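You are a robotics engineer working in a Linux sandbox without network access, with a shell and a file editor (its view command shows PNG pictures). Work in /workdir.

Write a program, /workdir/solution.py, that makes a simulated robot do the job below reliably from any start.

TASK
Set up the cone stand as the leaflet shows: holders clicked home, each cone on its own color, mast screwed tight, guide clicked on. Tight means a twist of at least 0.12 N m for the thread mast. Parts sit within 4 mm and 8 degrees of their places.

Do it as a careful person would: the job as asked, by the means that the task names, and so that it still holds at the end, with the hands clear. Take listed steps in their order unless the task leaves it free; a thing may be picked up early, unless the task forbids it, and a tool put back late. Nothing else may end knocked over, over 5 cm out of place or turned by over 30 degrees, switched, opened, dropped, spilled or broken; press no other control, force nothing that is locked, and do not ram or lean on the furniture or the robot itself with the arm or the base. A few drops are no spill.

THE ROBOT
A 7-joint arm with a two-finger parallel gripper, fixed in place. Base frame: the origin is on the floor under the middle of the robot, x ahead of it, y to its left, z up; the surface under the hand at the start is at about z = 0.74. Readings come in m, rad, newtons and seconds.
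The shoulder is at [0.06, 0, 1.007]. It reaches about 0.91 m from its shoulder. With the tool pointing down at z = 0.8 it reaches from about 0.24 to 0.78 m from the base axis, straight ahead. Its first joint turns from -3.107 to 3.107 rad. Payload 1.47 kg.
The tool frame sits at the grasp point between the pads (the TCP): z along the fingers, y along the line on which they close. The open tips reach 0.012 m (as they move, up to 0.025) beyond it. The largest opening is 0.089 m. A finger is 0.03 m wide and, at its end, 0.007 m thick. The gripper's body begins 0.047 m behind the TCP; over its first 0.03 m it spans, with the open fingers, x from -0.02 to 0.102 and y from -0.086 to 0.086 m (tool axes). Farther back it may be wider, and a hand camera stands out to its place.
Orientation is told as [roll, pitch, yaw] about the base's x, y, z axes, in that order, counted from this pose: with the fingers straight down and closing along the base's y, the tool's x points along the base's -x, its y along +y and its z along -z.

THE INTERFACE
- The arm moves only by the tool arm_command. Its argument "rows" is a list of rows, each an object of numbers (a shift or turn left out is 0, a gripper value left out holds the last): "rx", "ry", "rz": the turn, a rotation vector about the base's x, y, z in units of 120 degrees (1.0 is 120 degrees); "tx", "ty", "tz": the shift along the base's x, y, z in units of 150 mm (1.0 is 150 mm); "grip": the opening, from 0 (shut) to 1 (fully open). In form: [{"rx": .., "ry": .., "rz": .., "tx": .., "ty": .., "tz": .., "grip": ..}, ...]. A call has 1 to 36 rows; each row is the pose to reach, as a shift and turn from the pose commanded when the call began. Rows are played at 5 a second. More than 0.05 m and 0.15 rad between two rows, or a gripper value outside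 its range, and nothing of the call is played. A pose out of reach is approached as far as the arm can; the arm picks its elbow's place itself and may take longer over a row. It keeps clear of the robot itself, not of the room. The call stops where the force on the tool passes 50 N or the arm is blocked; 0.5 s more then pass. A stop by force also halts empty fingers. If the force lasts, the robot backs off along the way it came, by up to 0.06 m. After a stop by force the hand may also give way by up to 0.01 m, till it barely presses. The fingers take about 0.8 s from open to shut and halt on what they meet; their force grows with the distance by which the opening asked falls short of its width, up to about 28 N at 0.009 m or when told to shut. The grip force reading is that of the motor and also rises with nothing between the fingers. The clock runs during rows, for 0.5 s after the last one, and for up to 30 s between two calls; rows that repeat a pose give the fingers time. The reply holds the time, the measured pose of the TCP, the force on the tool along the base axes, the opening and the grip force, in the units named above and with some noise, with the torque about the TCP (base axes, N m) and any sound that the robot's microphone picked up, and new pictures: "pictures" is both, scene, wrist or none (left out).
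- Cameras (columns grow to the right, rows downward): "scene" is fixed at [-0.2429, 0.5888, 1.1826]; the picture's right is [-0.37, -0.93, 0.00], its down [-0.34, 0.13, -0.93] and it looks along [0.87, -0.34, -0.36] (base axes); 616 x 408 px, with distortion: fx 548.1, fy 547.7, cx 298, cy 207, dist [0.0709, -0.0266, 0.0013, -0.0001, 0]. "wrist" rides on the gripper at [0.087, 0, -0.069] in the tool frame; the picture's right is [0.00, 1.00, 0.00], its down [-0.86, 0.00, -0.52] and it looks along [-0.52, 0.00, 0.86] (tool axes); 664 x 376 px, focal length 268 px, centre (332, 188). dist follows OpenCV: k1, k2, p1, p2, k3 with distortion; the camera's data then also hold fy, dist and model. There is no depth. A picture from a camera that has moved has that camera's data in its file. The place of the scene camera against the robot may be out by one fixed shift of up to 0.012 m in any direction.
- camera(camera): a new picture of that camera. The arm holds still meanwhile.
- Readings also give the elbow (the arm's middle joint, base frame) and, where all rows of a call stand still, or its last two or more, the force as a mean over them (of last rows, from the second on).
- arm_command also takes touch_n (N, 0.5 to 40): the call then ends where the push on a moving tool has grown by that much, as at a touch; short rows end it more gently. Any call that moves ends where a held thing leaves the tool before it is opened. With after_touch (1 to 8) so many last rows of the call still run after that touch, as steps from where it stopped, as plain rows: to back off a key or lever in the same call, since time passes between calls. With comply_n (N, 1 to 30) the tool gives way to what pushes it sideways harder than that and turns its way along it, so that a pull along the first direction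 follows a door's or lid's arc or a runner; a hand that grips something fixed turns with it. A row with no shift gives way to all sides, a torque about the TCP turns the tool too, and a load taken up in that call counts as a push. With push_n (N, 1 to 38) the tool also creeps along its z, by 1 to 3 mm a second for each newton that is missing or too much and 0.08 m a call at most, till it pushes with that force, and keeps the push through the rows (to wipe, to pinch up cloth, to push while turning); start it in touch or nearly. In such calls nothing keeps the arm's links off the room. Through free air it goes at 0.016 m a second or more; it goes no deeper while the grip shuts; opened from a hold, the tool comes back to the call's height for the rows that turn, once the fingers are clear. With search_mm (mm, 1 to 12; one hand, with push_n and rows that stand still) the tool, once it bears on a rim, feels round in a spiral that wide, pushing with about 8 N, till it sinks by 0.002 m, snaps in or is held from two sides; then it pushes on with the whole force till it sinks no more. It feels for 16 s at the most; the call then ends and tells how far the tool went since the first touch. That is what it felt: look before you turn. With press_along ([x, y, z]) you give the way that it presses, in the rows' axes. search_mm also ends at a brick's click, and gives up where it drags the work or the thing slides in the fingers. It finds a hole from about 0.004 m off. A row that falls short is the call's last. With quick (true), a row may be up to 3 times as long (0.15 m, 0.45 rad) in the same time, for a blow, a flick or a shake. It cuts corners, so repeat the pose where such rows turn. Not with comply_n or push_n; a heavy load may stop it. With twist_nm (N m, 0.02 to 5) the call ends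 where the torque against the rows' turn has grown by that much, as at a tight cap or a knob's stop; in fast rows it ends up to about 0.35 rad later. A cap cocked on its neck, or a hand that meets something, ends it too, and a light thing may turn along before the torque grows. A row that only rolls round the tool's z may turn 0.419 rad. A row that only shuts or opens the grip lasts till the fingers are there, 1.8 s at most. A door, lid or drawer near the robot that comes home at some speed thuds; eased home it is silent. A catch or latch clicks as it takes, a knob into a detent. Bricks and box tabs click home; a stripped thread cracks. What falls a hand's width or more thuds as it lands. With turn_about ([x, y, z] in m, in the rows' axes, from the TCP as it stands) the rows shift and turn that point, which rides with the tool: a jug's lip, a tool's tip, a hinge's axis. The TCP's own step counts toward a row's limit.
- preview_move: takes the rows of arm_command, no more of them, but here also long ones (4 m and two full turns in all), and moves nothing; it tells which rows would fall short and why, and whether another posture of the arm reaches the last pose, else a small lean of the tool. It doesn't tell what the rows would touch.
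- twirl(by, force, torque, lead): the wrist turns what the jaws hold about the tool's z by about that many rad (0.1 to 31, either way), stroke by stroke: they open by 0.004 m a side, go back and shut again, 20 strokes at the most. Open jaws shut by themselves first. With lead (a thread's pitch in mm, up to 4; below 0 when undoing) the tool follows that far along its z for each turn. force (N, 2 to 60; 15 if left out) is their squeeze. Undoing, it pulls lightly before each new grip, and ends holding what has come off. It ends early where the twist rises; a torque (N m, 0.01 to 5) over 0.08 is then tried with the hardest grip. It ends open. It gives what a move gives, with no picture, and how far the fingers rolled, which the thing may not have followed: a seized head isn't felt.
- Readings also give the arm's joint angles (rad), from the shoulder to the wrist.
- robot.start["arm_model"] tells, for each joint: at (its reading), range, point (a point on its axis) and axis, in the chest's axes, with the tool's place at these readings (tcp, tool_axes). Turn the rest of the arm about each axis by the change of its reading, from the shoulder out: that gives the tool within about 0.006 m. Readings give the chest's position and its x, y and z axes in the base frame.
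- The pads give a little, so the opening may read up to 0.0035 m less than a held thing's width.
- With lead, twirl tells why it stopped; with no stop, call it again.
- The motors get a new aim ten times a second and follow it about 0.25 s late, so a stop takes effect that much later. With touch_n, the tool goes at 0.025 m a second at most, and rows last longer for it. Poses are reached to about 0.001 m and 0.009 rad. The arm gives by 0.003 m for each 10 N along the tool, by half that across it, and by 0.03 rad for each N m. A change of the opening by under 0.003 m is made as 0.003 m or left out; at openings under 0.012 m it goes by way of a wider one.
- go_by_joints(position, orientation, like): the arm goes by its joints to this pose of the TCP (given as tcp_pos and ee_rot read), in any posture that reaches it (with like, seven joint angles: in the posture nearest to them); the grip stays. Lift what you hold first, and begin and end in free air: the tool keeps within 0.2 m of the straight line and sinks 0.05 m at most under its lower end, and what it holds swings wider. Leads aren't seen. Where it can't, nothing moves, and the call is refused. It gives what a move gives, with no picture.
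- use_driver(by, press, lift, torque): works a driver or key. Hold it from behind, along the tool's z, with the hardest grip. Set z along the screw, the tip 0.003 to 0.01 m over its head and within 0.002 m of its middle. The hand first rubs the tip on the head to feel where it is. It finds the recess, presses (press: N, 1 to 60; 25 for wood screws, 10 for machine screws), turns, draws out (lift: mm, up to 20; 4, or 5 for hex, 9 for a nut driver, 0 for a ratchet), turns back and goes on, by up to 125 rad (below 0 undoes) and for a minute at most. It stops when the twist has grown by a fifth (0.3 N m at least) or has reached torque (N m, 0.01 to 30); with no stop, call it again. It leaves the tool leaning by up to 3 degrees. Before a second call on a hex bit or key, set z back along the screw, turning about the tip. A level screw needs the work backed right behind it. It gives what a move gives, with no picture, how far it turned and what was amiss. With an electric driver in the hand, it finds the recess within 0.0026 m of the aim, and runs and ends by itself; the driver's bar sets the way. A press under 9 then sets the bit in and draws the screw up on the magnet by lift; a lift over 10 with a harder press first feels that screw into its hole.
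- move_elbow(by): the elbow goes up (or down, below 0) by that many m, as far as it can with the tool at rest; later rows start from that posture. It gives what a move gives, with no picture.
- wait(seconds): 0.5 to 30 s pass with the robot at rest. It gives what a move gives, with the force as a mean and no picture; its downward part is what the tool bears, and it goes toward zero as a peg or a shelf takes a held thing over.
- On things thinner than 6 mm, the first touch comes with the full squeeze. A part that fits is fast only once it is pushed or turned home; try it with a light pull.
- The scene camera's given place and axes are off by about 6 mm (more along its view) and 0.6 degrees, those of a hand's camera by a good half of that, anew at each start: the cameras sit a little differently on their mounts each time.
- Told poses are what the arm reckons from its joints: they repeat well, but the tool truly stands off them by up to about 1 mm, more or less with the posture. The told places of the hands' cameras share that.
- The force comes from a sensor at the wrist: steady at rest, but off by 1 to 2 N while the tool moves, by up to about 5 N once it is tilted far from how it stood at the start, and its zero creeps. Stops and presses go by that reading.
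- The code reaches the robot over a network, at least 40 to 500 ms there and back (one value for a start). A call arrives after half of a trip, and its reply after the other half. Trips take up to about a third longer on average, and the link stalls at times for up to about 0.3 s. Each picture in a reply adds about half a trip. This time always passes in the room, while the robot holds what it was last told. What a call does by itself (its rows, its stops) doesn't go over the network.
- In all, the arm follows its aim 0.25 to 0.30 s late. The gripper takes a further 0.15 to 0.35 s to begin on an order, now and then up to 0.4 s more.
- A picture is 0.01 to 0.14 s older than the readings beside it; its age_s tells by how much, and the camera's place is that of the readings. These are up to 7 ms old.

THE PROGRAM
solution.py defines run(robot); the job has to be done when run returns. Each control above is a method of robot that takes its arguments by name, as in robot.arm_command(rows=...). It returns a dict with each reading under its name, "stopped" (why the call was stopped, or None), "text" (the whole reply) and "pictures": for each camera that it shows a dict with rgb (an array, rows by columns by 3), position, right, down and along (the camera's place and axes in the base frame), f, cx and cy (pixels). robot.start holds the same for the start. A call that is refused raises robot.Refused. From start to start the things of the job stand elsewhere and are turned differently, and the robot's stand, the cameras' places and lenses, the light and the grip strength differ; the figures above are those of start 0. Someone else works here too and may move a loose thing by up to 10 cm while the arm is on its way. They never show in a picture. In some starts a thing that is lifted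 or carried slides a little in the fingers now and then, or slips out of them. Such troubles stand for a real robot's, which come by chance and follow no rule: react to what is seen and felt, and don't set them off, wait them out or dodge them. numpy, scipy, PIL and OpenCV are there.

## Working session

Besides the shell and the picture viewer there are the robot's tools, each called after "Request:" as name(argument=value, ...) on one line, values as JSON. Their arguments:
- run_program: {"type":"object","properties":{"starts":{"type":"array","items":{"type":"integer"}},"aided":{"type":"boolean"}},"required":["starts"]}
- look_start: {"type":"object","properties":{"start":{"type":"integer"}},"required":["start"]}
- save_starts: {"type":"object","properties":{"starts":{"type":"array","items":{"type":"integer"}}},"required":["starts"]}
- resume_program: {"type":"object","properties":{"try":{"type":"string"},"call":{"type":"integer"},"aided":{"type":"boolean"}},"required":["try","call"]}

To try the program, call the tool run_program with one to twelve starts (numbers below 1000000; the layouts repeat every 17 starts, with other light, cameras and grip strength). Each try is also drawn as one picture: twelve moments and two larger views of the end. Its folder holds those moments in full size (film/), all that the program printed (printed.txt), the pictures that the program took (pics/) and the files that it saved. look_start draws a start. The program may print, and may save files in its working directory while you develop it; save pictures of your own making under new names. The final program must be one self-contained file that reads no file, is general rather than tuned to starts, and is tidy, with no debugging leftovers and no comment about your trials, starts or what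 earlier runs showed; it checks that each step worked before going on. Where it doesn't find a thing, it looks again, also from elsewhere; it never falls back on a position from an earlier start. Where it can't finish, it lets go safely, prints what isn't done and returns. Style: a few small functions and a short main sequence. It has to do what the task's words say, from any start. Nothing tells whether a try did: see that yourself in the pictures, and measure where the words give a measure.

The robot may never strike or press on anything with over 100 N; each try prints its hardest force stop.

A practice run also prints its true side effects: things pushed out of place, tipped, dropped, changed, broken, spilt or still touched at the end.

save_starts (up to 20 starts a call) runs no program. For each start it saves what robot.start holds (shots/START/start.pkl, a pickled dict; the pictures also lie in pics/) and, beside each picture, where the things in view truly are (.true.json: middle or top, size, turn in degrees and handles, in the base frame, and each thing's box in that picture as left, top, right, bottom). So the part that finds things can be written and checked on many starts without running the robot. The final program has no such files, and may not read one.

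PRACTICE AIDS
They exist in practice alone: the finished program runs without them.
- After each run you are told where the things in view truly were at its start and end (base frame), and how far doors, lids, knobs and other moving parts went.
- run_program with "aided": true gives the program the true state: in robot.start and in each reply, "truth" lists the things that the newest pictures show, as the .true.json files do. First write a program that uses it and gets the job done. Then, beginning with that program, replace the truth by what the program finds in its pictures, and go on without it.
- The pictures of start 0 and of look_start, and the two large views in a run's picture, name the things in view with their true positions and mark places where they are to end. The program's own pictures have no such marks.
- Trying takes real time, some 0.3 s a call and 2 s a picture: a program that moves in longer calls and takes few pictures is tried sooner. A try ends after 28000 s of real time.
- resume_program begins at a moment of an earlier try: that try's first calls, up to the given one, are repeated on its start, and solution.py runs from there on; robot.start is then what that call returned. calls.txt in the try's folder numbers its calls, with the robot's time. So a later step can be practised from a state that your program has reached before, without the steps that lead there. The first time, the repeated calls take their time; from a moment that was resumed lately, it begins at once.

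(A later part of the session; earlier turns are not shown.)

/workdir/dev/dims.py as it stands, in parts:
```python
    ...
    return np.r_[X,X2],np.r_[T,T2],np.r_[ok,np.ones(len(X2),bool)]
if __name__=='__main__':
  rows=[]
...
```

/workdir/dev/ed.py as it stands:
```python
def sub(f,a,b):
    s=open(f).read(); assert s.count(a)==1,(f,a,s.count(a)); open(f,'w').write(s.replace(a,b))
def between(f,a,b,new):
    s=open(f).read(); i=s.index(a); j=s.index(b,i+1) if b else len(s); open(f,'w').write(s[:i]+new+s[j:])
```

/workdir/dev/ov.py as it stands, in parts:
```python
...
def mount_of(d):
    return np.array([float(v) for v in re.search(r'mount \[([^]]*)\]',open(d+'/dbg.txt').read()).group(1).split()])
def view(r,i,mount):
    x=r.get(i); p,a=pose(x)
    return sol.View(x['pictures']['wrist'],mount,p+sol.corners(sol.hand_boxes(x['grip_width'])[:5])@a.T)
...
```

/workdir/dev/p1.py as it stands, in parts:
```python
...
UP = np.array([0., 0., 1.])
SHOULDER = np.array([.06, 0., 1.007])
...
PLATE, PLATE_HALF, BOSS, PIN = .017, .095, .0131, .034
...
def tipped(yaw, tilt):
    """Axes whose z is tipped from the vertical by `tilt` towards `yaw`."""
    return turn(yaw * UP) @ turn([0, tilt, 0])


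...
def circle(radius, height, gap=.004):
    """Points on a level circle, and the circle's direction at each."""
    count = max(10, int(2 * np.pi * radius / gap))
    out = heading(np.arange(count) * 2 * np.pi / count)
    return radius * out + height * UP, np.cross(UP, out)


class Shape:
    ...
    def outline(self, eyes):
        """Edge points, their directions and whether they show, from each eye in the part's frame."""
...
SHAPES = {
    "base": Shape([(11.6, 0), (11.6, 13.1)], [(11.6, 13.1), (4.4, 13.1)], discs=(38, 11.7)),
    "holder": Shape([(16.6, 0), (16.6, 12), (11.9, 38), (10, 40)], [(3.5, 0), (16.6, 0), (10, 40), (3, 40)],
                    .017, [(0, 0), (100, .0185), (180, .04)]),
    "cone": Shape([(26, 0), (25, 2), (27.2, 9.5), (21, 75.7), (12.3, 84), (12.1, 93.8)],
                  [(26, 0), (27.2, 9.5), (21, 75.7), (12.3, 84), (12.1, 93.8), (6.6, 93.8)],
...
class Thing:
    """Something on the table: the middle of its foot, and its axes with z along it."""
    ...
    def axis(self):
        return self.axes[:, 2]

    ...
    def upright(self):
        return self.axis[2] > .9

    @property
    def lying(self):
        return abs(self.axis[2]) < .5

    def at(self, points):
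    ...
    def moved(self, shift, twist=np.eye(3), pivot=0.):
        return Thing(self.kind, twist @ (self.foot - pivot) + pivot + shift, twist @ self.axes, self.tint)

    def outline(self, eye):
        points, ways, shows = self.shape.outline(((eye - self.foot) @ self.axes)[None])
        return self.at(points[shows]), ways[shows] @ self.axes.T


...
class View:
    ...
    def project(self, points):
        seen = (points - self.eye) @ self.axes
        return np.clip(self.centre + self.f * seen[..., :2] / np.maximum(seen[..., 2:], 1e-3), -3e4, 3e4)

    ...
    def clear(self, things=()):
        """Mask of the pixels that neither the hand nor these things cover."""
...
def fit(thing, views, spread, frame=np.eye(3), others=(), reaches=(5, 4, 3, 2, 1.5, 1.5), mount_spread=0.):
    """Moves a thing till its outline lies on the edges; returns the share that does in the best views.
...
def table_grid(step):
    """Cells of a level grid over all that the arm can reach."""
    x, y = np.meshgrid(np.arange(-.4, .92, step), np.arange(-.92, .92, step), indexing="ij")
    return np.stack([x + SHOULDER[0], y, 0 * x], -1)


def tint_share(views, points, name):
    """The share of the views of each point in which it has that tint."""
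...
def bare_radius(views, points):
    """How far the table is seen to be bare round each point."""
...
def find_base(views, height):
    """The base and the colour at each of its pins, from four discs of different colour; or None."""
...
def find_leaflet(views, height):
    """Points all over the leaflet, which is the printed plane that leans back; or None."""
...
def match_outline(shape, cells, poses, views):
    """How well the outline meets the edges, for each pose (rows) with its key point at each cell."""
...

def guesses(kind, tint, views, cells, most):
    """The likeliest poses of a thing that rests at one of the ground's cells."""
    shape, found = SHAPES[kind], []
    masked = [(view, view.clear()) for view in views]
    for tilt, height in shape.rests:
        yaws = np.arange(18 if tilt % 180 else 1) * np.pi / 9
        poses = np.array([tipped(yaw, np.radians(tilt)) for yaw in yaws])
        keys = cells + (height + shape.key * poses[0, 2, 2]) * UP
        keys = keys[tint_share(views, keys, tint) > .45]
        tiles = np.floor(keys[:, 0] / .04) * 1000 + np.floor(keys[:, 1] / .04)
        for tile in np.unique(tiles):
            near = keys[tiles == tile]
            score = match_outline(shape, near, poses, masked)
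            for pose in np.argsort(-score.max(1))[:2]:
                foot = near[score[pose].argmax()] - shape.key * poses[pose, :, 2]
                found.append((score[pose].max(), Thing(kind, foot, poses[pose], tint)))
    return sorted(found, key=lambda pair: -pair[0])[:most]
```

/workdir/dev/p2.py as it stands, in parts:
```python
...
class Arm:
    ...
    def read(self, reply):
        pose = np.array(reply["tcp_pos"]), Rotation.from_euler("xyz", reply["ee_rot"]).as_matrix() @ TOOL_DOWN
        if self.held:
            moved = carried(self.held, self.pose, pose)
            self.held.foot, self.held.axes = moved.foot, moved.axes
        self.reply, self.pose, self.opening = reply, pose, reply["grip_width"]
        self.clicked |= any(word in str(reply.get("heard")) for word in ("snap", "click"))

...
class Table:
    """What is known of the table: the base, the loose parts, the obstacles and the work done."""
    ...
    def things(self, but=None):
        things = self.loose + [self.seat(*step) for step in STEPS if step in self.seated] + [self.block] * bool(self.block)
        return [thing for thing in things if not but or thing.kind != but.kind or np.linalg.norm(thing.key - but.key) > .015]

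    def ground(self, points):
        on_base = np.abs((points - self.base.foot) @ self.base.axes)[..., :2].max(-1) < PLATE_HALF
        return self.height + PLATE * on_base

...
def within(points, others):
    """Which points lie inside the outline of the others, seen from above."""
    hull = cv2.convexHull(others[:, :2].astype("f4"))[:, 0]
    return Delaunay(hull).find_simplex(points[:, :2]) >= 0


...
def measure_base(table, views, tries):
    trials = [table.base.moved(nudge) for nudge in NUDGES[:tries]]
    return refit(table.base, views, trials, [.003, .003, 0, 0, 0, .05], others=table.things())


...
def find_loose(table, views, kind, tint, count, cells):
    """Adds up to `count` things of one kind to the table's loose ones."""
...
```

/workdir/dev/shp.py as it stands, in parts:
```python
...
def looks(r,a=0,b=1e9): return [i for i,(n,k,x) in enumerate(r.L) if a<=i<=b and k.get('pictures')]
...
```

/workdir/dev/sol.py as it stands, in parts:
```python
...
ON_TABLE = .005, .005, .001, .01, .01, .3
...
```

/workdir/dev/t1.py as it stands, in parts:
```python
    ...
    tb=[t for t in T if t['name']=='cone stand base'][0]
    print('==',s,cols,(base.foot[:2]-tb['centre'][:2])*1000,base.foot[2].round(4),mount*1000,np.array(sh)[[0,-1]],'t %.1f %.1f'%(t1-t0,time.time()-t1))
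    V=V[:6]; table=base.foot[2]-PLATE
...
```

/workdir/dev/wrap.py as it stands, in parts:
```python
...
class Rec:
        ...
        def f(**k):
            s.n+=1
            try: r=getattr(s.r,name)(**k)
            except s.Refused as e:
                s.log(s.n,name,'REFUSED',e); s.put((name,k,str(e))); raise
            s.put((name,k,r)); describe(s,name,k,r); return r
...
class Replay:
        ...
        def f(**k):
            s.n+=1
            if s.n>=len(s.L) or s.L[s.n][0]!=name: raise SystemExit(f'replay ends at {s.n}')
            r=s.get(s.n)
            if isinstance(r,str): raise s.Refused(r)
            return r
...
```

```bash
cd /workdir/dev; cat p3.py; cat build.py; cat wrapper_solution.py; cat wrap.py
```

```text
# ---------------------------------------------------------------- taking and putting down

def span(thing, axes):
    """How wide a thing is between the fingers."""
    return thing.shape.heights[-1] + .002 if abs(thing.axis @ axes[:, 1]) > .7 else GRIPS[thing.kind].width


def grasp(table, thing, yaw, lean):
    """The tool's pose for taking a thing; for a lying one the yaw counts from its length."""
    grip = GRIPS[thing.kind]
    axes = hand(yaw + (bearing(thing.axis) if thing.lying else 0), lean)
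    height = grip.height if span(thing, axes) == grip.width else thing.shape.heights[-1] / 2
    pos = thing.foot + height * thing.axis - .012 * axes[:, 2]
    lowest = pos[2] + (corners(hand_boxes(grip.width)[:2]) @ axes[2]).min()
    return pos + max(table.ground(thing.key) + grip.floor - lowest, 0) * UP, axes


def grasp_cost(table, thing, option, cloud):
    pos, axes = grasp(table, thing, *option)
    if spare_reach(pos + .05 * UP, axes) < 0:
        return np.inf
    return awkwardness((pos, axes), span(thing, axes) + PLAY, cloud, table.height)


def placing(thing, pose, foot, spin=0.):
    """The tool's pose that holds the thing upright with its foot there."""
    twist = turn(spin * UP) @ righting(thing.axis)
    return foot + twist @ (pose[0] - thing.foot), twist @ pose[1]


def best_placing(table, thing, pose, seat):
    """The cost and the spin of the handiest way to hold the thing over its seat."""
    cloud, costs = table.cloud(thing), []
    for spin in AROUND:
        pos, axes = placing(thing, pose, seat.foot + .004 * UP, spin)
        if spare_reach(pos + (JOINTS[thing.kind].entry + .02) * UP, axes) >= 0:
            near = cloud[cloud[:, 2] > table.height + PLATE + .002] if thing.kind == "holder" else cloud
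            costs.append((awkwardness((pos, axes), GRIPS[thing.kind].width + PLAY, near, table.height), spin))
    return min(costs, default=(np.inf, 0.))


def plan_grasp(table, thing, seat):
    """The cost, yaw and lean of the best grasp from which the thing can go straight to its seat."""
    cloud, plans = table.cloud(thing), []
    yaws, leans = (AROUND, GRIPS[thing.kind].leans) if thing.upright else ([0.], (-20, -10, 0))
    for lean in np.radians(leans):
        cost, yaw = min((grasp_cost(table, thing, (yaw, lean), cloud), yaw) for yaw in yaws)
        if cost < np.inf:
            cost += best_placing(table, thing, grasp(table, thing, yaw, lean), seat)[0] + 3 * lean
        plans.append((cost, yaw, lean))
    return min(plans)


def plan_tipping(table, thing, cloud):
    """The cost, yaw and lean of the best grasp for tipping the thing onto another face."""
    yaws = [0.] if thing.lying else AROUND
    return min((grasp_cost(table, thing, (yaw, lean), cloud) + extra, yaw, lean)
               for yaw in yaws for lean, extra in ((-.35, 0), (-.23, 1)))


def spot_it(arm, table, thing):
    """Measures a thing anew from close by."""
    trials = [thing.moved(nudge) for nudge in NUDGES]
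    if refit(thing, [arm.look()], trials, ON_TABLE, others=table.things(thing)) < LEAST_QUALITY[thing.kind] - .08:
        if thing in table.loose:
            table.loose.remove(thing)
            table.doubtful.append(thing.key)
        raise Trouble(f"the {thing} is not where it was")


def reach_for(arm, table, thing, option):
    """Brings the open fingers round a thing, checking its place on the way."""
    if max(abs(arm.reply["joint angles"][2]), abs(arm.reply["joint angles"][4]) / 2) > .9:
        rise_clear(arm)
    pos, axes = grasp(table, thing, *option)
    arm.grip(span(thing, axes) + PLAY)
    travel(arm, table, (in_reach(pos + .075 * UP, axes), axes))
    spot_it(arm, table, thing)
    pos, axes = grasp(table, thing, *option)
    arm.move(in_reach(pos + .06 * UP, axes), axes)
    if arm.feel(pos, 5) and arm.pos[2] > pos[2] + .003:
        raise Trouble(f"the hand touched something on its way to the {thing}")


def take(arm, table, thing, option):
    reach_for(arm, table, thing, option)
    arm.grip(0)
    if abs(arm.opening - span(thing, arm.axes)) > .008:
        raise Trouble(f"the fingers did not close on the {thing}")
    across = arm.axes[:, 1]
    table.spots += [(np.r_[thing.key[:2], table.height], .036)] * bool(table.ground(thing.key) == table.height and thing.kind != "mast")
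    crosswise = thing.axis @ across
    square = unit(crosswise * across if abs(crosswise) > .7 else thing.axis - crosswise * across)
    middle = thing.foot + (thing.shape.heights[-1] / 2 if abs(crosswise) > .7 else GRIPS[thing.kind].height) * thing.axis
    twist = turn(np.cross(thing.axis, square))
    thing.foot, thing.axes = middle + twist @ (thing.foot - middle) + ((arm.pos - middle) @ across) * across, twist @ thing.axes
    arm.held, arm.taken_at = thing, arm.pose
    arm.lift(.05)


def measure_held(arm, view):
    """Finds how the held thing sits in the fingers."""
    trials = [arm.held.moved(-slide * UP, turn(swing * arm.axes[:, 1]), arm.pos) for slide, swing in SLIDES]
    if refit(arm.held, [view], trials, IN_HAND, frame=arm.axes) < .35:
        raise Trouble(f"the {arm.held} cannot be made out in the hand")


def let_go(arm):
    """Opens the fingers and draws the hand up and back."""
    arm.held = None
    arm.grip(arm.opening + PLAY)
    arm.move(in_reach(arm.pos + .07 * unit(UP - arm.axes[:, 2]), arm.axes))


def resting(thing, ground):
    """The thing as it will settle on its lowest point when it is let go."""
    tilt, height = min(thing.shape.rests, key=lambda rest: abs(np.cos(np.radians(rest[0])) - thing.axis[2]))
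    way = bearing(thing.axis)
    axes = tipped(way, np.radians(tilt))
    twist = axes @ tipped(way, np.arccos(np.clip(thing.axis[2], -1, 1))).T
    skin = thing.at(thing.shape.skin)
    lowest = skin[skin[:, 2].argmin()]
    return Thing(thing.kind, np.r_[(lowest + twist @ (thing.foot - lowest))[:2], ground + height], axes, thing.tint)


def height_over(ground, pose, thing):
    """How far the lowest point of the fingers and the held thing is over the ground."""
    tips = pose[0] + corners(hand_boxes(GRIPS[thing.kind].width)[:2]).reshape(-1, 3) @ pose[1].T
    return min(tips[:, 2].min(), thing.at(thing.shape.skin)[:, 2].min()) - ground


def plan_setting_down(table, thing, pose, lean):
    """The cost and the pose for setting the thing down on a bare spot, handy for the next grasp."""
    cloud, plans = table.cloud(thing), [(np.inf, None)]
    for yaw in AROUND:
        level = np.zeros(3), hand(yaw, lean)
        held = carried(thing, pose, level)
        rest = resting(held, 0.)
        size = np.linalg.norm((rest.at(rest.shape.skin) - rest.key)[:, :2], axis=1).max()
        offset = np.r_[-rest.key[:2], -height_over(0., level, held)]
        for spot, room in table.spots:
            goal = spot + offset, level[1]
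            if room < size + .008 or abs(hand_yaw(*goal)) > (1.4 if lean > .6 else 2.6):
                continue
            after = Thing(thing.kind, rest.foot + spot - rest.key * (1, 1, 0), rest.axes)
            if spare_reach(spot + .12 * UP, TOOL_DOWN) < .01 or np.linalg.norm(cloud - after.key, axis=1).min() < size + .015:
                continue
            cost = awkwardness(goal, span(thing, pose[1]) + PLAY, cloud, table.height - .01) + 1.5 * np.linalg.norm(goal[0] - pose[0])
            cost += 60 * max(size + .025 - room, 0)
            if cost < min(plans, key=lambda plan: plan[0])[0]:
                plans.append((cost + (0 if after.upright else plan_tipping(table, after, cloud)[0]), goal))
    return min(plans, key=lambda plan: plan[0])


def turn_over(arm, table, thing):
    """Tips a thing towards standing up or, where the hand cannot get at it so, lays it handier."""
    cloud = table.cloud(thing)
    cost, yaw, lean = plan_tipping(table, thing, cloud)
    end_lean = TIPPING_LEAN
    if cost > 3 and thing.lying:
        yaws = [0, np.pi] + [np.pi / 2, -np.pi / 2] * (thing.kind == "holder")
        other = min((grasp_cost(table, thing, (yaw, lean), cloud) + 3 + abs(lean) + abs(np.sin(yaw)), yaw, lean)
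                    for yaw in yaws for lean in (-.35, -.2, 0, .2, .4))
        if other[0] < cost:
            cost, yaw, lean = other
            end_lean = lean
    if cost == np.inf:
        raise Trouble(f"the hand cannot get at the {thing}")
    take(arm, table, thing, (yaw, lean))
    cost, goal = plan_setting_down(table, thing, arm.pose, end_lean)
    if cost == np.inf:
        raise Trouble(f"there is no free spot for the {thing}")
    travel(arm, table, (goal[0] + .03 * UP, goal[1]))
    arm.feel(goal[0] - .008 * UP, 3, .0015)
    rest = resting(thing, table.height)
    let_go(arm)
    thing.foot, thing.axes = rest.foot, rest.axes


# ---------------------------------------------------------------- the steps

def line_up(arm, table, step):
    """Holds the part upright just over what it goes onto; returns the tool's place for that."""
    for _ in range(4):
        view = arm.look()
        measure_held(arm, view)
        if 0 < measure_base(table, [view], 1) < .5:
            raise Trouble("the base is not where it was")
        foot = table.seat(*step).foot + JOINTS[step[0]].hover * UP
        miss, plumb = foot - arm.held.foot, arm.held.axis[2] > np.cos(JOINTS[step[0]].lean)
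        if plumb and np.linalg.norm(miss) < .003:
            break
        arm.move(*((arm.pos + miss,) if plumb else placing(arm.held, arm.pose, foot)))
    return arm.pos + foot - arm.held.foot


def insert(arm, table, step):
    """Lowers the held part onto its seat, trying round about if it lands on a rim."""
    joint, level = JOINTS[step[0]], table.seat(*step).foot[2]
    for offset in PECKS:
        arm.feel(line_up(arm, table, step) + offset - (joint.hover + .005) * UP, joint.force, .0015)
        if arm.held.foot[2] - level < joint.caught:
            return
        arm.lift(level + joint.hover - arm.held.foot[2])
    raise Trouble(f"the {arm.held} did not go on")


def bring(arm, table, step):
    """Fetches a part and puts it in its place on the base."""
    seat = table.seat(*step)
    parts = [thing for thing in table.loose if (thing.kind, thing.tint) == (seat.kind, seat.tint)]
    if not parts:
        raise Trouble(f"no loose {seat} was found")
    thing = min(parts, key=lambda part: 0 if part.upright else 1 + plan_tipping(table, part, table.cloud(part))[0])
    for _ in range(4):
        if not thing.upright and thing.kind != "mast":
            turn_over(arm, table, thing)
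    cost, *option = plan_grasp(table, thing, seat)
    if cost == np.inf:
        raise Trouble(f"the hand cannot get at the {thing}")
    take(arm, table, thing, option)
    spin = best_placing(table, thing, arm.pose, seat)[1]
    pos, axes = placing(thing, arm.pose, seat.foot + (JOINTS[thing.kind].entry + .025) * UP, spin)
    travel(arm, table, (in_reach(pos, axes), axes))
    arm.clicked = False
    insert(arm, table, step)
    if thing.kind in CLICKING:
        arm.press(thing.foot[2] - seat.foot[2])
        if arm.clicked:
            table.fast.add(step)
    table.loose.remove(thing)
    table.seated.add(step)
    let_go(arm)
    if sits(table, [arm.look()], *step) is None:
        raise Trouble(f"the {thing} does not show in its place")


def click_home(arm, table, step):
    """Presses a part home with the shut fingertips, harder if no click is heard."""
    seat = table.seat(*step)
    top = seat.foot + (seat.shape.heights[-1] + .025) * UP
    cloud, now = table.cloud(seat), bearing(arm.pos - SHOULDER) + hand_yaw(*arm.pose)
    yaw = min(now + AROUND, key=lambda yaw: awkwardness((top, hand(yaw)), 0., cloud, table.height) + abs(wrap(yaw - now)))
    travel(arm, table, (top + (JOINTS[seat.kind].entry + .005) * UP, hand(yaw)))
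    arm.grip(0)
    arm.clicked = False
    if not arm.feel(top - .005 * UP, 5, .002):
        raise Trouble(f"the {seat} was not under the fingers")
    arm.press(arm.pos[2] - top[2])
    proud = arm.pos[2] - top[2]
    arm.lift(.06)
    height = sits(table, [arm.look()], *step)
    if height is None or not (arm.clicked or max(proud, height) < HOME[seat.kind]):
        raise Trouble(f"the {seat} did not go home")


def tighten(arm, table):
    """Screws the standing mast down until it stops at the wanted torque."""
    mast = table.seat("mast")
    mast.foot = mast.foot + .004 * UP
    reach_for(arm, table, mast, (bearing(mast.foot - SHOULDER), 0.))
    stops = 0
    for _ in range(7):
        reply = arm.call("twirl", by=25, force=15, torque=MAST_TORQUE, lead=1.25)
        stops = stops + 1 if "torque asked" in reply["text"] else 0
        if stops == 2:
            break
    arm.aim = arm.pos
    let_go(arm)
    if stops < 2:
        raise Trouble("the mast did not get tight")


def assemble(arm, table):
    for step in STEPS:
        if step not in table.seated:
            bring(arm, table, step)
        if step not in table.fast:
            if step[0] == "mast":
                tighten(arm, table)
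            elif step[0] in CLICKING:
                click_home(arm, table, step)
            table.fast.add(step)


def free_hand(arm, table):
    """Puts a held part back where it was taken, and opens the fingers."""
    if arm.held:
        try:
            arm.lift(.04)
            pos, axes = arm.taken_at
            travel(arm, table, (in_reach(pos + .05 * UP, axes), axes))
            arm.feel(pos - .002 * UP, 3)
        except Trouble:
            if arm.held:
                arm.feel(arm.pos - height_over(table.height, arm.pose, arm.held) * UP, 3)
    if arm.opening > .004 and arm.pos[2] < table.height + .25:
        let_go(arm)


def run(robot):
    arm, table = Arm(robot), Table()
    for attempt in range(20):
        try:
            free_hand(arm, table)
            survey(arm, table, (0, .15, -.15, .3, -.3)[attempt % 5])
            if len(table.fast) == len(STEPS):
                print("The cone stand is set up.")
                return
            assemble(arm, table)
        except Trouble as trouble:
            print(f"Looking again: {trouble}.")
    print("Not done:", [step for step in STEPS if step not in table.fast])
import os
d='/workdir/dev/'
s=open(d+'p1.py').read().replace('\n\nclass Trouble',open(d+'consts.txt').read()+'\n\nclass Trouble',1)+open(d+'p2.py').read()
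if os.path.exists(d+'p3.py'): s+=open(d+'p3.py').read()
open(d+'sol.py','w').write(s)
import os,sys; os.environ['OMP_NUM_THREADS']=os.environ['OPENBLAS_NUM_THREADS']='1'
sys.path.insert(0,'/workdir/dev')
import sol,wrap
def run(robot):
    r=wrap.Rec(robot); wrap.instrument(sol,r)
    p=sol.print; n=[0]
    def pr(*a):
        p(*a); n[0]+=1
        if n[0]>=int(open('/workdir/dev/maxtrouble').read()): raise KeyboardInterrupt
    sol.print=pr
    try: sol.run(r)
    except KeyboardInterrupt: pass
    r.log('cpu',wrap.time.process_time())
"""dev wrapper: logs calls, pickles replies"""
import sys,pickle,time,numpy as np,cv2,builtins,traceback
np.set_printoptions(precision=4,suppress=True,linewidth=200)
STD=('time','tcp_pos','ee_rot','ft_force','moment','grip_width','finger_force','joint angles','elbow','chest position','chest axes',"joints allow a turn about the tool's z of")
class Rec:
    def __init__(s,robot):
        s.r=robot; s.start=robot.start; s.Refused=robot.Refused; s.n=0; s.f=open('log.pkl','wb'); s.dbg=open('dbg.txt','w',buffering=1); s.put(('start',{},robot.start)); s.truth={}
    def put(s,x):
        name,k,r=x
        if isinstance(r,dict):
            r=dict(r); r['pictures']={c:{**p,'rgb':cv2.imencode('.png',np.ascontiguousarray(p['rgb']))[1]} for c,p in r.get('pictures',{}).items()}
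        pickle.dump((name,k,r),s.f); s.f.flush()
    def log(s,*a): print(*a,file=s.dbg)
    def __getattr__(s,name):
        def f(**k):
            s.n+=1
            try: r=getattr(s.r,name)(**k)
            except s.Refused as e:
                s.log(s.n,name,'REFUSED',e); s.put((name,k,str(e))); raise
            s.put((name,k,r)); describe(s,name,k,r); return r
        return f
def describe(s,name,k,r):
    who='<'.join(x.name for x in traceback.extract_stack()[::-1] if x.filename.endswith('sol.py') and x.name not in('call','play','follow','run','<lambda>'))[:44]
    extra=[l[:200].replace('the force on the tool changed by as much as was asked; the commanded pose now lies on the row\'s line, as far along as the tool got','TOUCH') for l in r['text'].split('\n') if l.split(':')[0] not in STD and 'picture' not in l[:12]]
    o={a:b for a,b in k.items() if a not in('rows','position','orientation','like')}
    if name=='preview_move':
        if 'fall short' in r['text']: s.log(s.n,'preview',r['text'][r['text'].find('('):][:110])
    elif 'tcp_pos' in r: s.log(s.n,who,len(k.get('rows',[])),o or '','t',r['time'],r['tcp_pos'],'F',r['ft_force'],'w',r['grip_width'],r['finger_force'],'q357',np.round(r['joint angles'],1)[[2,4,6]],*extra)
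class Replay:
    class Refused(Exception): pass
    def __init__(s,d,quiet=True):
        s.L=[]; s.n=0; s.quiet=quiet
        with open(d+'/log.pkl','rb') as f:
            while 1:
                try: s.L.append(pickle.load(f))
                except EOFError: break
        s.start=s.get(0)
    def get(s,i):
        r=s.L[i][2]
        if isinstance(r,dict): r=dict(r); r['pictures']={c:{**p,'rgb':cv2.imdecode(p['rgb'],1)} for c,p in r['pictures'].items()}
        return r
    def log(s,*a): print(*a)
    def __getattr__(s,name):
        def f(**k):
            s.n+=1
            if s.n>=len(s.L) or s.L[s.n][0]!=name: raise SystemExit(f'replay ends at {s.n}')
            r=s.get(s.n)
            if isinstance(r,str): raise s.Refused(r)
            return r
        return f
def instrument(m,rob):
    def logged(name):
        f=getattr(m,name)
        def g(thing,views,*a,**k):
            f0,a0=thing.foot.copy(),thing.axis.copy(); q=f(thing,views,*a,**k)
            who=sys._getframe(1).f_code.co_name; who2=sys._getframe(2).f_code.co_name
            if who not in('find_loose','refit','<listcomp>','<genexpr>','review') and not(who2=='review' and q<.4): rob.log('    fit',who,thing,thing.foot,'d',((thing.foot-f0)*1000).round(1),'turn %.1f tilt %.1f q %.2f'%(np.degrees(np.arccos(min(1,a0@thing.axis))),np.degrees(np.arccos(np.clip(thing.axis[2],-1,1))),q))
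            return q
        setattr(m,name,g)
    logged('fit'); logged('refit')
    s0=m.survey
    def survey(arm,table,*a):
        t=time.process_time(); ok=s0(arm,table,*a)
        rob.log('  SURVEY',ok,'cpu %.0f'%(time.process_time()-t),'mount',arm.mount,sorted(table.seated,key=str),'leaflet',None if table.leaflet is None else table.leaflet.mean((0,1)),'spots',len(table.spots)); [rob.log('     ',t,t.key.round(3),int(np.degrees(np.arccos(np.clip(t.axis[2],-1,1))))) for t in table.loose]; return ok
    m.survey=survey
    def pr(*a): rob.log('  PRINT',*a); builtins.print(f'[{rob.n}]',*a) if isinstance(rob,Rec) else None
    m.print=pr
```

```bash
cd /workdir/dev; cat t6.py; cat shp.py | head -40; cat show.sh; cat pics.py; grep -n "PRINT\|SURVEY\|^      mast" ../runs/029_start32/dbg.txt | cut -c1-200 | head -40; ls ../runs/029_start32
```

```text
from shp import *
import glob,sys
for d in sorted(glob.glob('/workdir/runs/029*'))+sorted(glob.glob('/workdir/runs/028*')):
    r=Replay(d); m=mount_of(d); T=open(d+'/dbg.txt').read(); n=int(re.findall(r'\n(\d+) ',T[:T.index('SURVEY')])[-1])
    V=[view(r,i,m) for i in looks(r,0,n)][-14:]
    b=np.array([float(x) for x in re.search(r'fit calibrate base \[([^]]*)\]',T).group(1).split()])
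    cells=table_grid(.004).reshape(-1,3); cells=cells[np.abs(np.linalg.norm((cells - SHOULDER)[:, :2], axis=1) - .54) < .34]; cells[:,2]=b[2]-PLATE
    cells=cells[bare_radius(V,cells)<.025]
    out=[]
    for s,t in guesses('mast','dark',V,cells,12):
        q=fit(t,V,ON_TABLE,reaches=(3,3,2,1.5,1.5)); out.append((q,s,t))
    up=max([o for o in out if o[2].upright],key=lambda o:o[0],default=None); ly=max([o for o in out if not o[2].upright],key=lambda o:o[0],default=None)
    print(d[-7:],'up',up and '%.2f %.2f %s'%(up[0],up[1],up[2].key.round(2)),'lying',ly and '%.2f %.2f %s dist %.2f'%(ly[0],ly[1],ly[2].key.round(2),np.linalg.norm(ly[2].key-b)),flush=True)
from ov import *
from sol import *
def rim(data,r,h,fixh=None,verbose=True):
    """data: (view, thing, others)"""
    for reach in (4,3,2,1.5,1.5):
        A=[];b=[];W=[]
        for v,t,others in data:
            a=np.arange(72)*np.pi/36; out=heading(a); P=r*out+h*UP; eye=(v.eye-t.foot)@t.axes
            rays=P+np.array([.003,.006,.01,.02,.04,.07])[:,None,None]*unit(eye-P)
            ok=(np.hypot(rays[...,0],rays[...,1])>t.shape.radius(rays[...,2])-8e-4).all(0)
            px,ac=v.across(t.at(P),np.cross(UP,out)@t.axes.T); ok&=sample(v.clear(others),px)>.99
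            if ok.sum()<5: continue
            off,sure=v.nearest_edges(px[ok],ac[ok],reach)
            J=np.stack([((v.project(t.at(P+1e-4*d))-px)*ac).sum(1)[ok]/1e-4 for d in (out,UP)],1)
            A.append(J);b.append(off);W.append(sure/(1+(off/(.4*reach))**2))
        A,b,W=map(np.concatenate,(A,b,W)); N=A.T@(A*W[:,None])+np.diag([1e3,1e14 if fixh else 1e3]); d=np.linalg.solve(N,A.T@(W*b)); r+=d[0];h+=d[1]
    print('rim r %.2f h %.2f  sd %s n %d w %.2f rms %.2f'%(r*1e3,h*1e3,(np.sqrt(np.diag(np.linalg.inv(N)))*1e3*.5).round(2),len(b),W.mean(),np.sqrt((W*b*b).sum()/W.sum())))
def profile(data,step=2):
    t0=data[0][1]; R,L,S=t0.shape.sides; n=len(L); acc=[[] for _ in L]
    for v,t,others in data:
        pts,ways,shows=t.shape.outline(((v.eye-t.foot)@t.axes)[None]); pts,ways,shows=pts[0,:2*n],ways[0,:2*n],shows[0,:2*n]
        px,ac=v.across(t.at(pts),ways@t.axes.T); ok=shows&(sample(v.clear(others),px)>.99)
        off,sure=v.nearest_edges(px,ac,3); J=((v.project(t.at(pts+1e-4*unit(pts*(1,1,0))))-px)*ac).sum(1)/1e-4
        for k in np.flatnonzero(ok&(sure>.7)): acc[k%n].append(off[k]/J[k])
    print(' '.join('%d:%.1f(%d)'%(L[k]*1e3,(R[k]+np.median(acc[k]))*1e3,len(acc[k])) for k in range(0,n,step) if acc[k]))
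def looks(r,a=0,b=1e9): return [i for i,(n,k,x) in enumerate(r.L) if a<=i<=b and k.get('pictures')]
from wrap import Replay
#!/bin/bash
# show.sh dir from to
awk -v a=$2 -v b=$3 '/^[0-9]/{n=$1} n>=a&&n<=b' /workdir/runs/$1/dbg.txt | grep -v "^[0-9]* look" | sed -E 's/ mean force: \[[^]]*\]//; s/<bring<assembl?e?//; s/ t [0-9.]+ / /' | cut -c1-${4:-230}
import sys; from shp import *
ims=[]
for a in sys.argv[1:]:
    d,i=a.split(':'); r=Replay('/workdir/runs/'+d); i=int(i); L=looks(r,0,i); im=np.ascontiguousarray(r.get(L[-1])['pictures']['wrist']['rgb'][...,::-1]); cv2.putText(im,f'{d}:{L[-1]}',(5,15),0,.5,(0,0,255),1); ims.append(im)
if len(ims)%2: ims.append(ims[0]*0)
cv2.imwrite('/tmp/a.png',np.vstack([np.hstack(ims[k:k+2]) for k in range(0,len(ims),2)]))
39:  SURVEY None cpu 37 mount [ 0.0018 -0.0013  0.0095  0.0001  0.0056 -0.0089] [] leaflet [0.5766 0.5309 0.8757] spots 489
44:      mast [ 0.158 -0.525  0.752] 86
169:  PRINT Looking again: the holder is no longer in the hand.
196:  SURVEY None cpu 16 mount [ 0.0018 -0.0013  0.0095  0.0001  0.0056 -0.0089] [('holder', 'blue'), ('holder', 'red')] leaflet [0.5766 0.5309 0.8757] spots 520
236:  PRINT Looking again: the holder is no longer in the hand.
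264:  SURVEY None cpu 15 mount [ 0.0018 -0.0013  0.0095  0.0001  0.0056 -0.0089] [('holder', 'blue'), ('holder', 'green'), ('holder', 'red')] leaflet [0.5766 0.5309 0.8757] spots 543
270:      mast [ 0.157 -0.553  0.752] 87
339:  PRINT Looking again: the red cone is no longer in the hand.
368:  SURVEY None cpu 7 mount [ 0.0018 -0.0013  0.0095  0.0001  0.0056 -0.0089] [('cone', 'blue'), ('holder', 'blue'), ('holder', 'green'), ('holder', 'red'), ('holder', 'yellow')] leaflet [0.5766 0.5
437:  PRINT Looking again: no loose mast was found.
468:  SURVEY None cpu 6 mount [ 0.0018 -0.0013  0.0095  0.0001  0.0056 -0.0089] [('cone', 'blue'), ('cone', 'green'), ('cone', 'red'), ('cone', 'yellow'), ('holder', 'blue'), ('holder', 'green'), ('ho
470:      mast [ 0.151 -0.344  0.752] 87
476:  PRINT Looking again: the mast is not where it was.
508:  SURVEY None cpu 6 mount [ 0.0018 -0.0013  0.0095  0.0001  0.0056 -0.0089] [('cone', 'blue'), ('cone', 'green'), ('cone', 'red'), ('cone', 'yellow'), ('holder', 'blue'), ('holder', 'green'), ('ho
510:  PRINT Looking again: no loose mast was found.
539:  SURVEY None cpu 5 mount [ 0.0018 -0.0013  0.0095  0.0001  0.0056 -0.0089] [('cone', 'blue'), ('cone', 'green'), ('cone', 'red'), ('cone', 'yellow'), ('holder', 'blue'), ('holder', 'green'), ('ho
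541:      mast [0.807 0.003 0.753] 87
542:  PRINT Looking again: the hand cannot get at the mast.
571:  SURVEY None cpu 6 mount [ 0.0018 -0.0013  0.0095  0.0001  0.0056 -0.0089] [('cone', 'blue'), ('cone', 'green'), ('cone', 'red'), ('cone', 'yellow'), ('holder', 'blue'), ('holder', 'green'), ('ho
573:      mast [ 0.239 -0.419  0.752] 87
583:  PRINT Looking again: the fingers did not close on the mast.
calls.txt
dbg.txt
film
film.png
log.pkl
pics
printed.txt
solution.py
```

```bash
cd /workdir/dev; python3 - <<'E'
from shp import *
r=Replay('/workdir/runs/029_start32'); print(looks(r,440,470))
E
python3 pics.py $(for i in 443 446 449 452 455 458 461 464; do echo 029_start32:$i; done)
```

```text
[441, 444, 447, 450, 455, 465, 468]
```

View /tmp/a.png

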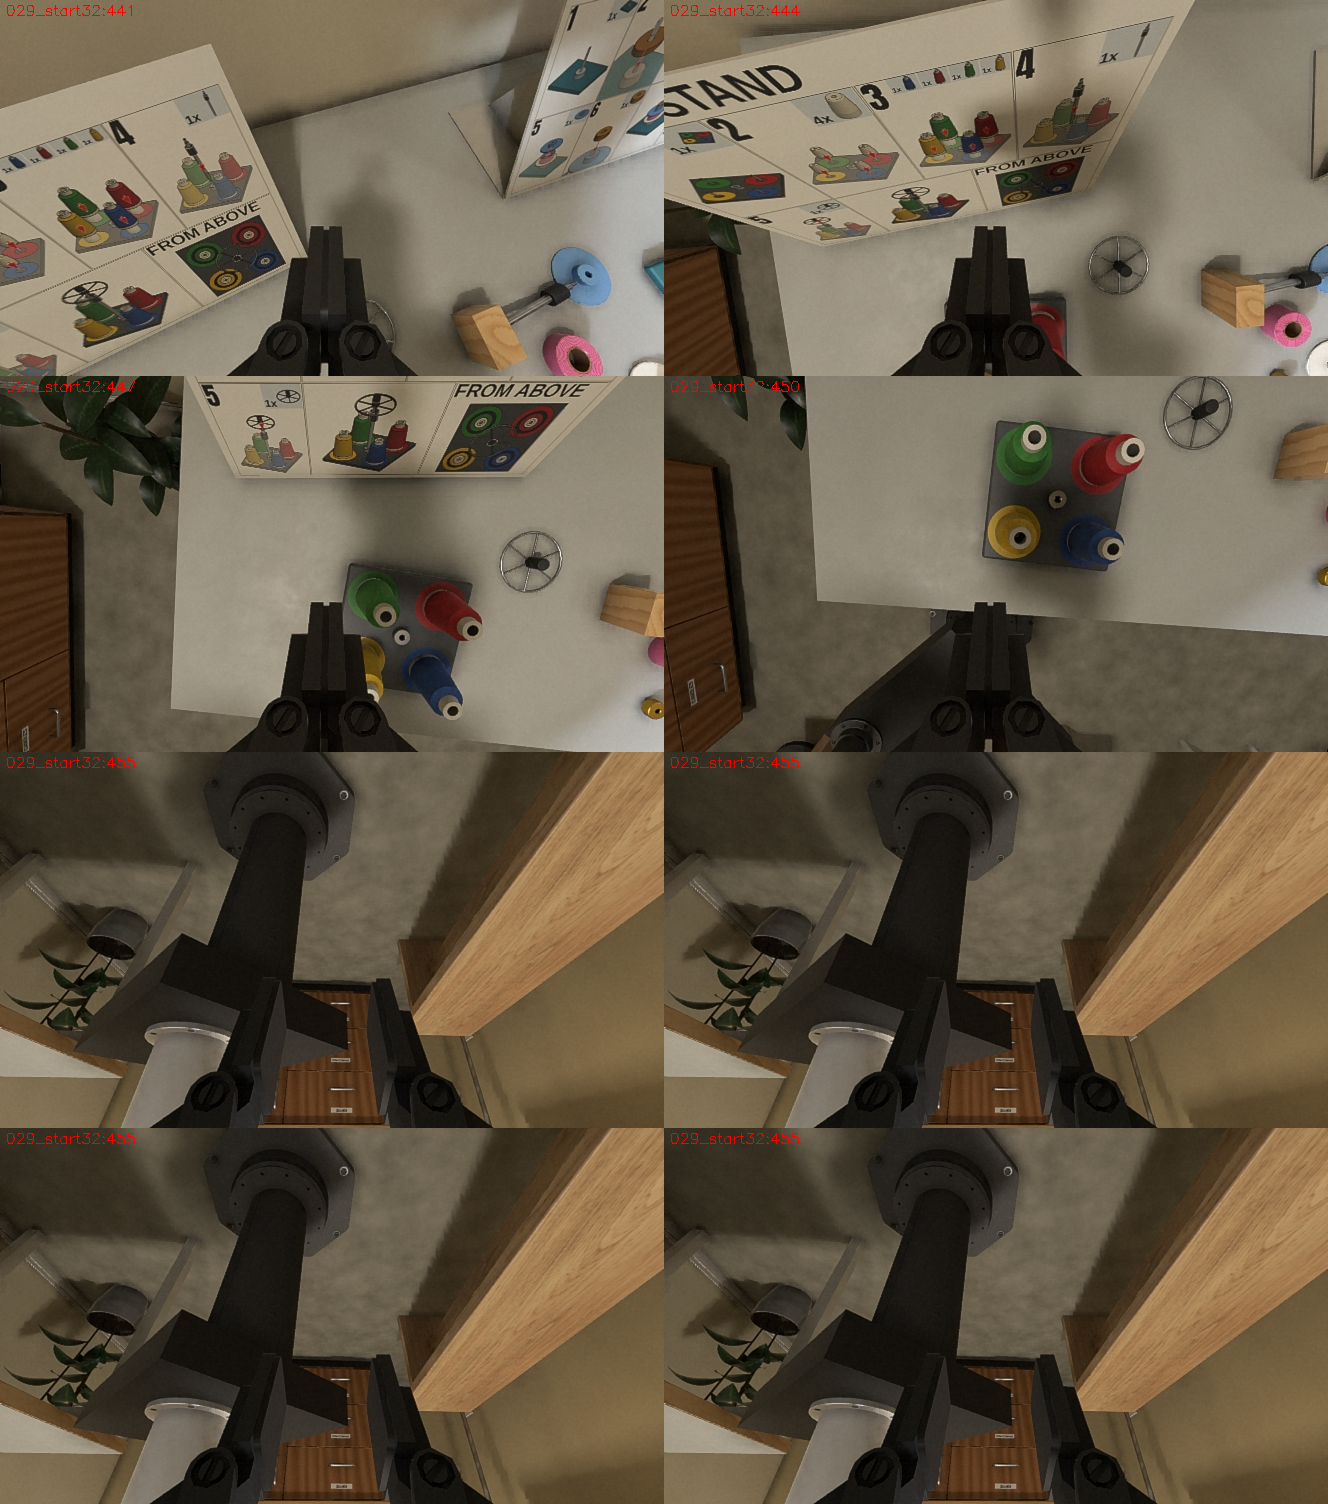

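```bash
cd /workdir/dev; cp p1.py p1.bak4; cp p2.py p2.bak4; cp p3.py p3.bak4; cp consts.txt consts.bak4; cat ed.py; python3 - <<'E'
from ed import *
# ---- finder
between('p1.py','def guesses(',None,'''def guesses(kind, tint, views, cells, most):
    """The likeliest poses of a thing at the ground's cells, so many for each way it can rest."""
    shape, masked = SHAPES[kind], [(view, view.clear()) for view in views]
    for tilt, height in shape.rests:
        yaws = np.arange(18 if tilt % 180 else 1) * np.pi / 9
        poses, found = np.array([tipped(yaw, np.radians(tilt)) for yaw in yaws]), []
        keys = cells + (height + shape.key * poses[0, 2, 2]) * UP
        keys = keys[tint_share(views, keys, tint) > .45]
        tiles = np.floor(keys[:, 0] / .04) * 1000 + np.floor(keys[:, 1] / .04)
        for tile in np.unique(tiles):
            near = keys[tiles == tile]
            score = match_outline(shape, near, poses, masked)
            for pose in np.argsort(-score.max(1))[:2]:
                foot = near[score[pose].argmax()] - shape.key * poses[pose, :, 2]
                found.append((score[pose].max(), Thing(kind, foot, poses[pose], tint)))
        yield from (thing for _, thing in sorted(found, key=lambda pair: -pair[0])[:most])
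''')
sub('p1.py','''        return self.axis[2] > .9
''','''        return self.axis[2] > .95
''')
sub('p1.py','''        return abs(self.axis[2]) < .5
''','''        return abs(self.axis[2]) < .95
''')
E
cat > t7.py <<'E'
# true scores of parts in first surveys, plain vs free fits
from shp import *
import glob,sys,time
def first(d):
    r=Replay(d); m=mount_of(d); T=open(d+'/dbg.txt').read(); n=int(re.findall(r'\n(\d+) ',T[:T.index('SURVEY')])[-1])
    V=[view(r,i,m) for i in looks(r,0,n)][-14:-4]
    S=T[T.index('SURVEY'):].split('\n')[1:11]
    b=np.array([float(x) for x in re.search(r'fit calibrate base \[([^]]*)\]',T).group(1).split()])
    return V,b
if __name__=='__main__':
  for d in sorted(glob.glob('/workdir/runs/029*'))[:6]:
    V,b=first(d)
    cells=table_grid(.004).reshape(-1,3); cells=cells[(np.abs(np.linalg.norm((cells - SHOULDER)[:, :2], axis=1) - .54) < .34)&(np.linalg.norm((cells-b)[:,:2],axis=1)<.55)]; cells[:,2]=b[2]-PLATE
    cells=cells[bare_radius(V,cells)<.025]
    for kind,tint in [('holder','pale'),('cone','red'),('guide','dark')]:
        t0=time.time(); G=list(guesses(kind,tint,V,cells,16 if kind=='holder' else 6)); t1=time.time()
        out=sorted([(fit(t,V,ON_TABLE,reaches=(3,3,2,1.5,1.5)),t) for t in G],key=lambda o:-o[0]); t2=time.time()
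        keep=[]
        for q,t in out:
            if all(np.linalg.norm(t.key-u.key)>.03 for _,u in keep): keep.append((q,t))
        s=''
        for q,t in keep[:7 if kind=='holder' else 3]:
            u=t.moved(0.); q2=fit(u,V,(.008,.008,.008,.2,.2,.3),reaches=(7,5,4,3,2,1.5,1.5))
            s+=' %.2f/%.2f(%.0f,%.0f)'%(q,q2,(u.key-t.key)[2]*1e3,np.degrees(np.arccos(min(1,u.axis@t.axis))))
        print(d[-2:],kind,'t %.1f %.1f'%(t1-t0,t2-t1),s,flush=True)
E
python3 build.py; python3 t7.py
```

```text
def sub(f,a,b):
    s=open(f).read(); assert s.count(a)==1,(f,a,s.count(a)); open(f,'w').write(s.replace(a,b))
def between(f,a,b,new):
    s=open(f).read(); i=s.index(a); j=s.index(b,i+1) if b else len(s); open(f,'w').write(s[:i]+new+s[j:])
24 holder t 8.6 1.1  0.80/0.80(-0,1) 0.80/0.80(-0,1) 0.78/0.78(-0,1) 0.74/0.74(-0,0) 0.60/0.58(-2,6) 0.57/0.56(7,13) 0.51/0.54(4,6)
24 cone t 0.6 0.3  0.85/0.85(-0,0) 0.37/0.44(-1,4) 0.28/0.30(-2,1)
24 guide t 0.5 0.2  0.78/0.77(-0,0) 0.54/0.45(-1,6) 0.36/0.35(2,2)
25 holder t 8.6 1.1  0.82/0.82(-0,1) 0.80/0.81(0,1) 0.75/0.76(0,2) 0.72/0.72(0,0) 0.59/0.62(-1,4) 0.55/0.53(7,6) 0.50/0.50(0,1)
25 cone t 0.6 0.3  0.85/0.85(0,0) 0.32/0.33(0,3) 0.31/0.35(0,1)
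25 guide t 0.4 0.2  0.84/0.84(-0,0) 0.35/0.33(1,6) 0.33/0.37(1,3)
26 holder t 8.6 1.1  0.82/0.83(-0,0) 0.81/0.81(-0,0) 0.81/0.81(-0,1) 0.78/0.77(0,0) 0.60/0.60(0,2) 0.50/0.51(-1,8) 0.50/0.51(-1,2)
26 cone t 0.7 0.3  0.85/0.84(-0,0) 0.31/0.31(0,1) 0.31/0.37(4,3)
26 guide t 0.3 0.2  0.84/0.84(0,0) 0.35/0.34(1,5) 0.34/0.34(1,3)
27 holder t 7.6 1.1  0.84/0.83(-0,1) 0.84/0.82(-0,1) 0.84/0.84(-0,1) 0.83/0.83(0,0) 0.50/0.63(2,10) 0.49/0.50(2,7) 0.48/0.51(-0,4)
27 cone t 0.7 0.3  0.85/0.85(-0,0) 0.34/0.35(1,3) 0.28/0.32(-4,3)
27 guide t 0.6 0.2  0.87/0.86(0,0) 0.48/0.45(-4,5) 0.35/0.35(2,1)
28 holder t 8.4 1.1  0.81/0.81(-0,1) 0.80/0.80(-0,0) 0.76/0.77(-0,1) 0.73/0.73(-0,1) 0.53/0.48(2,3) 0.44/0.47(-1,11) 0.44/0.43(1,5)
28 cone t 0.7 0.4  0.85/0.85(-0,0) 0.37/0.40(-2,2) 0.32/0.37(7,3)
28 guide t 0.3 0.2  0.82/0.83(0,0) 0.47/0.48(-2,3) 0.36/0.35(-0,3)
29 holder t 8.7 1.1  0.78/0.79(-0,1) 0.78/0.78(-0,1) 0.77/0.76(-0,1) 0.67/0.65(-0,2) 0.59/0.60(-0,5) 0.49/0.50(0,1) 0.49/0.45(3,8)
29 cone t 0.7 0.4  0.85/0.85(-0,0) 0.26/0.30(-1,4) 0.25/0.28(0,4)
29 guide t 0.4 0.2  0.82/0.82(-0,0) 0.38/0.37(1,5) 0.29/0.25(2,5)
```

```bash
cd /workdir/dev; cat > t8.py <<'E'
from t7 import *
ims=[]
for d in sorted(glob.glob('/workdir/runs/029*')):
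    V,b=first(d)
    T=Table(); T.height=b[2]-PLATE; T.base,T.colours=find_base(V,b[2]); measure_base(T,V,19); T.leaflet=find_leaflet(V,T.height)
    cells=table_grid(.004).reshape(-1,3); cells=cells[(np.abs(np.linalg.norm((cells - SHOULDER)[:, :2], axis=1) - .54) < .34)&(np.linalg.norm((cells-b)[:,:2],axis=1)<.55)]; cells[:,2]=T.ground(cells)
    cells = cells[~within(cells, T.leaflet.reshape(-1, 3))]
    cells=cells[bare_radius(V,cells)<.025]
    for c in COLOURS: find_loose(T,V,'cone',c,1,cells)
    find_loose(T,V,'guide','dark',1,cells)
    known=T.things()
    out=sorted([(fit(t,V,(.006,.006,.006,.15,.15,.3),others=known,reaches=(5,4,3,2,1.5,1.5)),t) for t in guesses('holder','pale',V,cells,16)],key=lambda o:-o[0])
    keep=[]
    for q,t in out:
        if all(np.linalg.norm(t.key-u.key)>.03 for u in known+[u for _,u in keep]): keep.append((q,t))
    print(d[-2:],' '.join('%.2f'%q for q,t in keep[:6]),keep[4][1].key.round(2),keep[4][1].axis.round(1),flush=True)
    t=keep[4][1]; v=max(V,key=lambda v:fit(t.moved(0.),[v],np.zeros(6),reaches=[2])); im=np.ascontiguousarray(v.raw[...,::-1]); im=cv2.resize(im,None,fx=3,fy=3,interpolation=cv2.INTER_CUBIC)
    for p in v.project(t.outline(v.eye)[0]): cv2.circle(im,tuple(np.round(p*3+1).astype(int).tolist()),1,(0,0,255),-1)
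    c=np.round(v.project(t.key)*3).astype(int); im=cv2.copyMakeBorder(im,120,120,120,120,0)[c[1]:c[1]+240,c[0]:c[0]+240]; cv2.putText(im,'%s %.2f'%(d[-2:],keep[4][0]),(3,14),0,.5,(255,0,0),1); ims.append(im)
cv2.imwrite('/tmp/a.png',np.vstack([np.hstack(ims[k:k+4]) for k in range(0,12,4)]))
E
python3 t8.py
```

```text
Traceback (most recent call last):
  File "/workdir/dev/t8.py", line 9, in <module>
    for c in COLOURS: find_loose(T,V,'cone',c,1,cells)
                      ~~~~~~~~~~^^^^^^^^^^^^^^^^^^^^^^
  File "/workdir/dev/sol.py", line 818, in find_loose
    for _, thing in guesses(kind, tint, views, cells, 4 + 4 * count):
        ^^^^^^^^
TypeError: cannot unpack non-iterable Thing object
```

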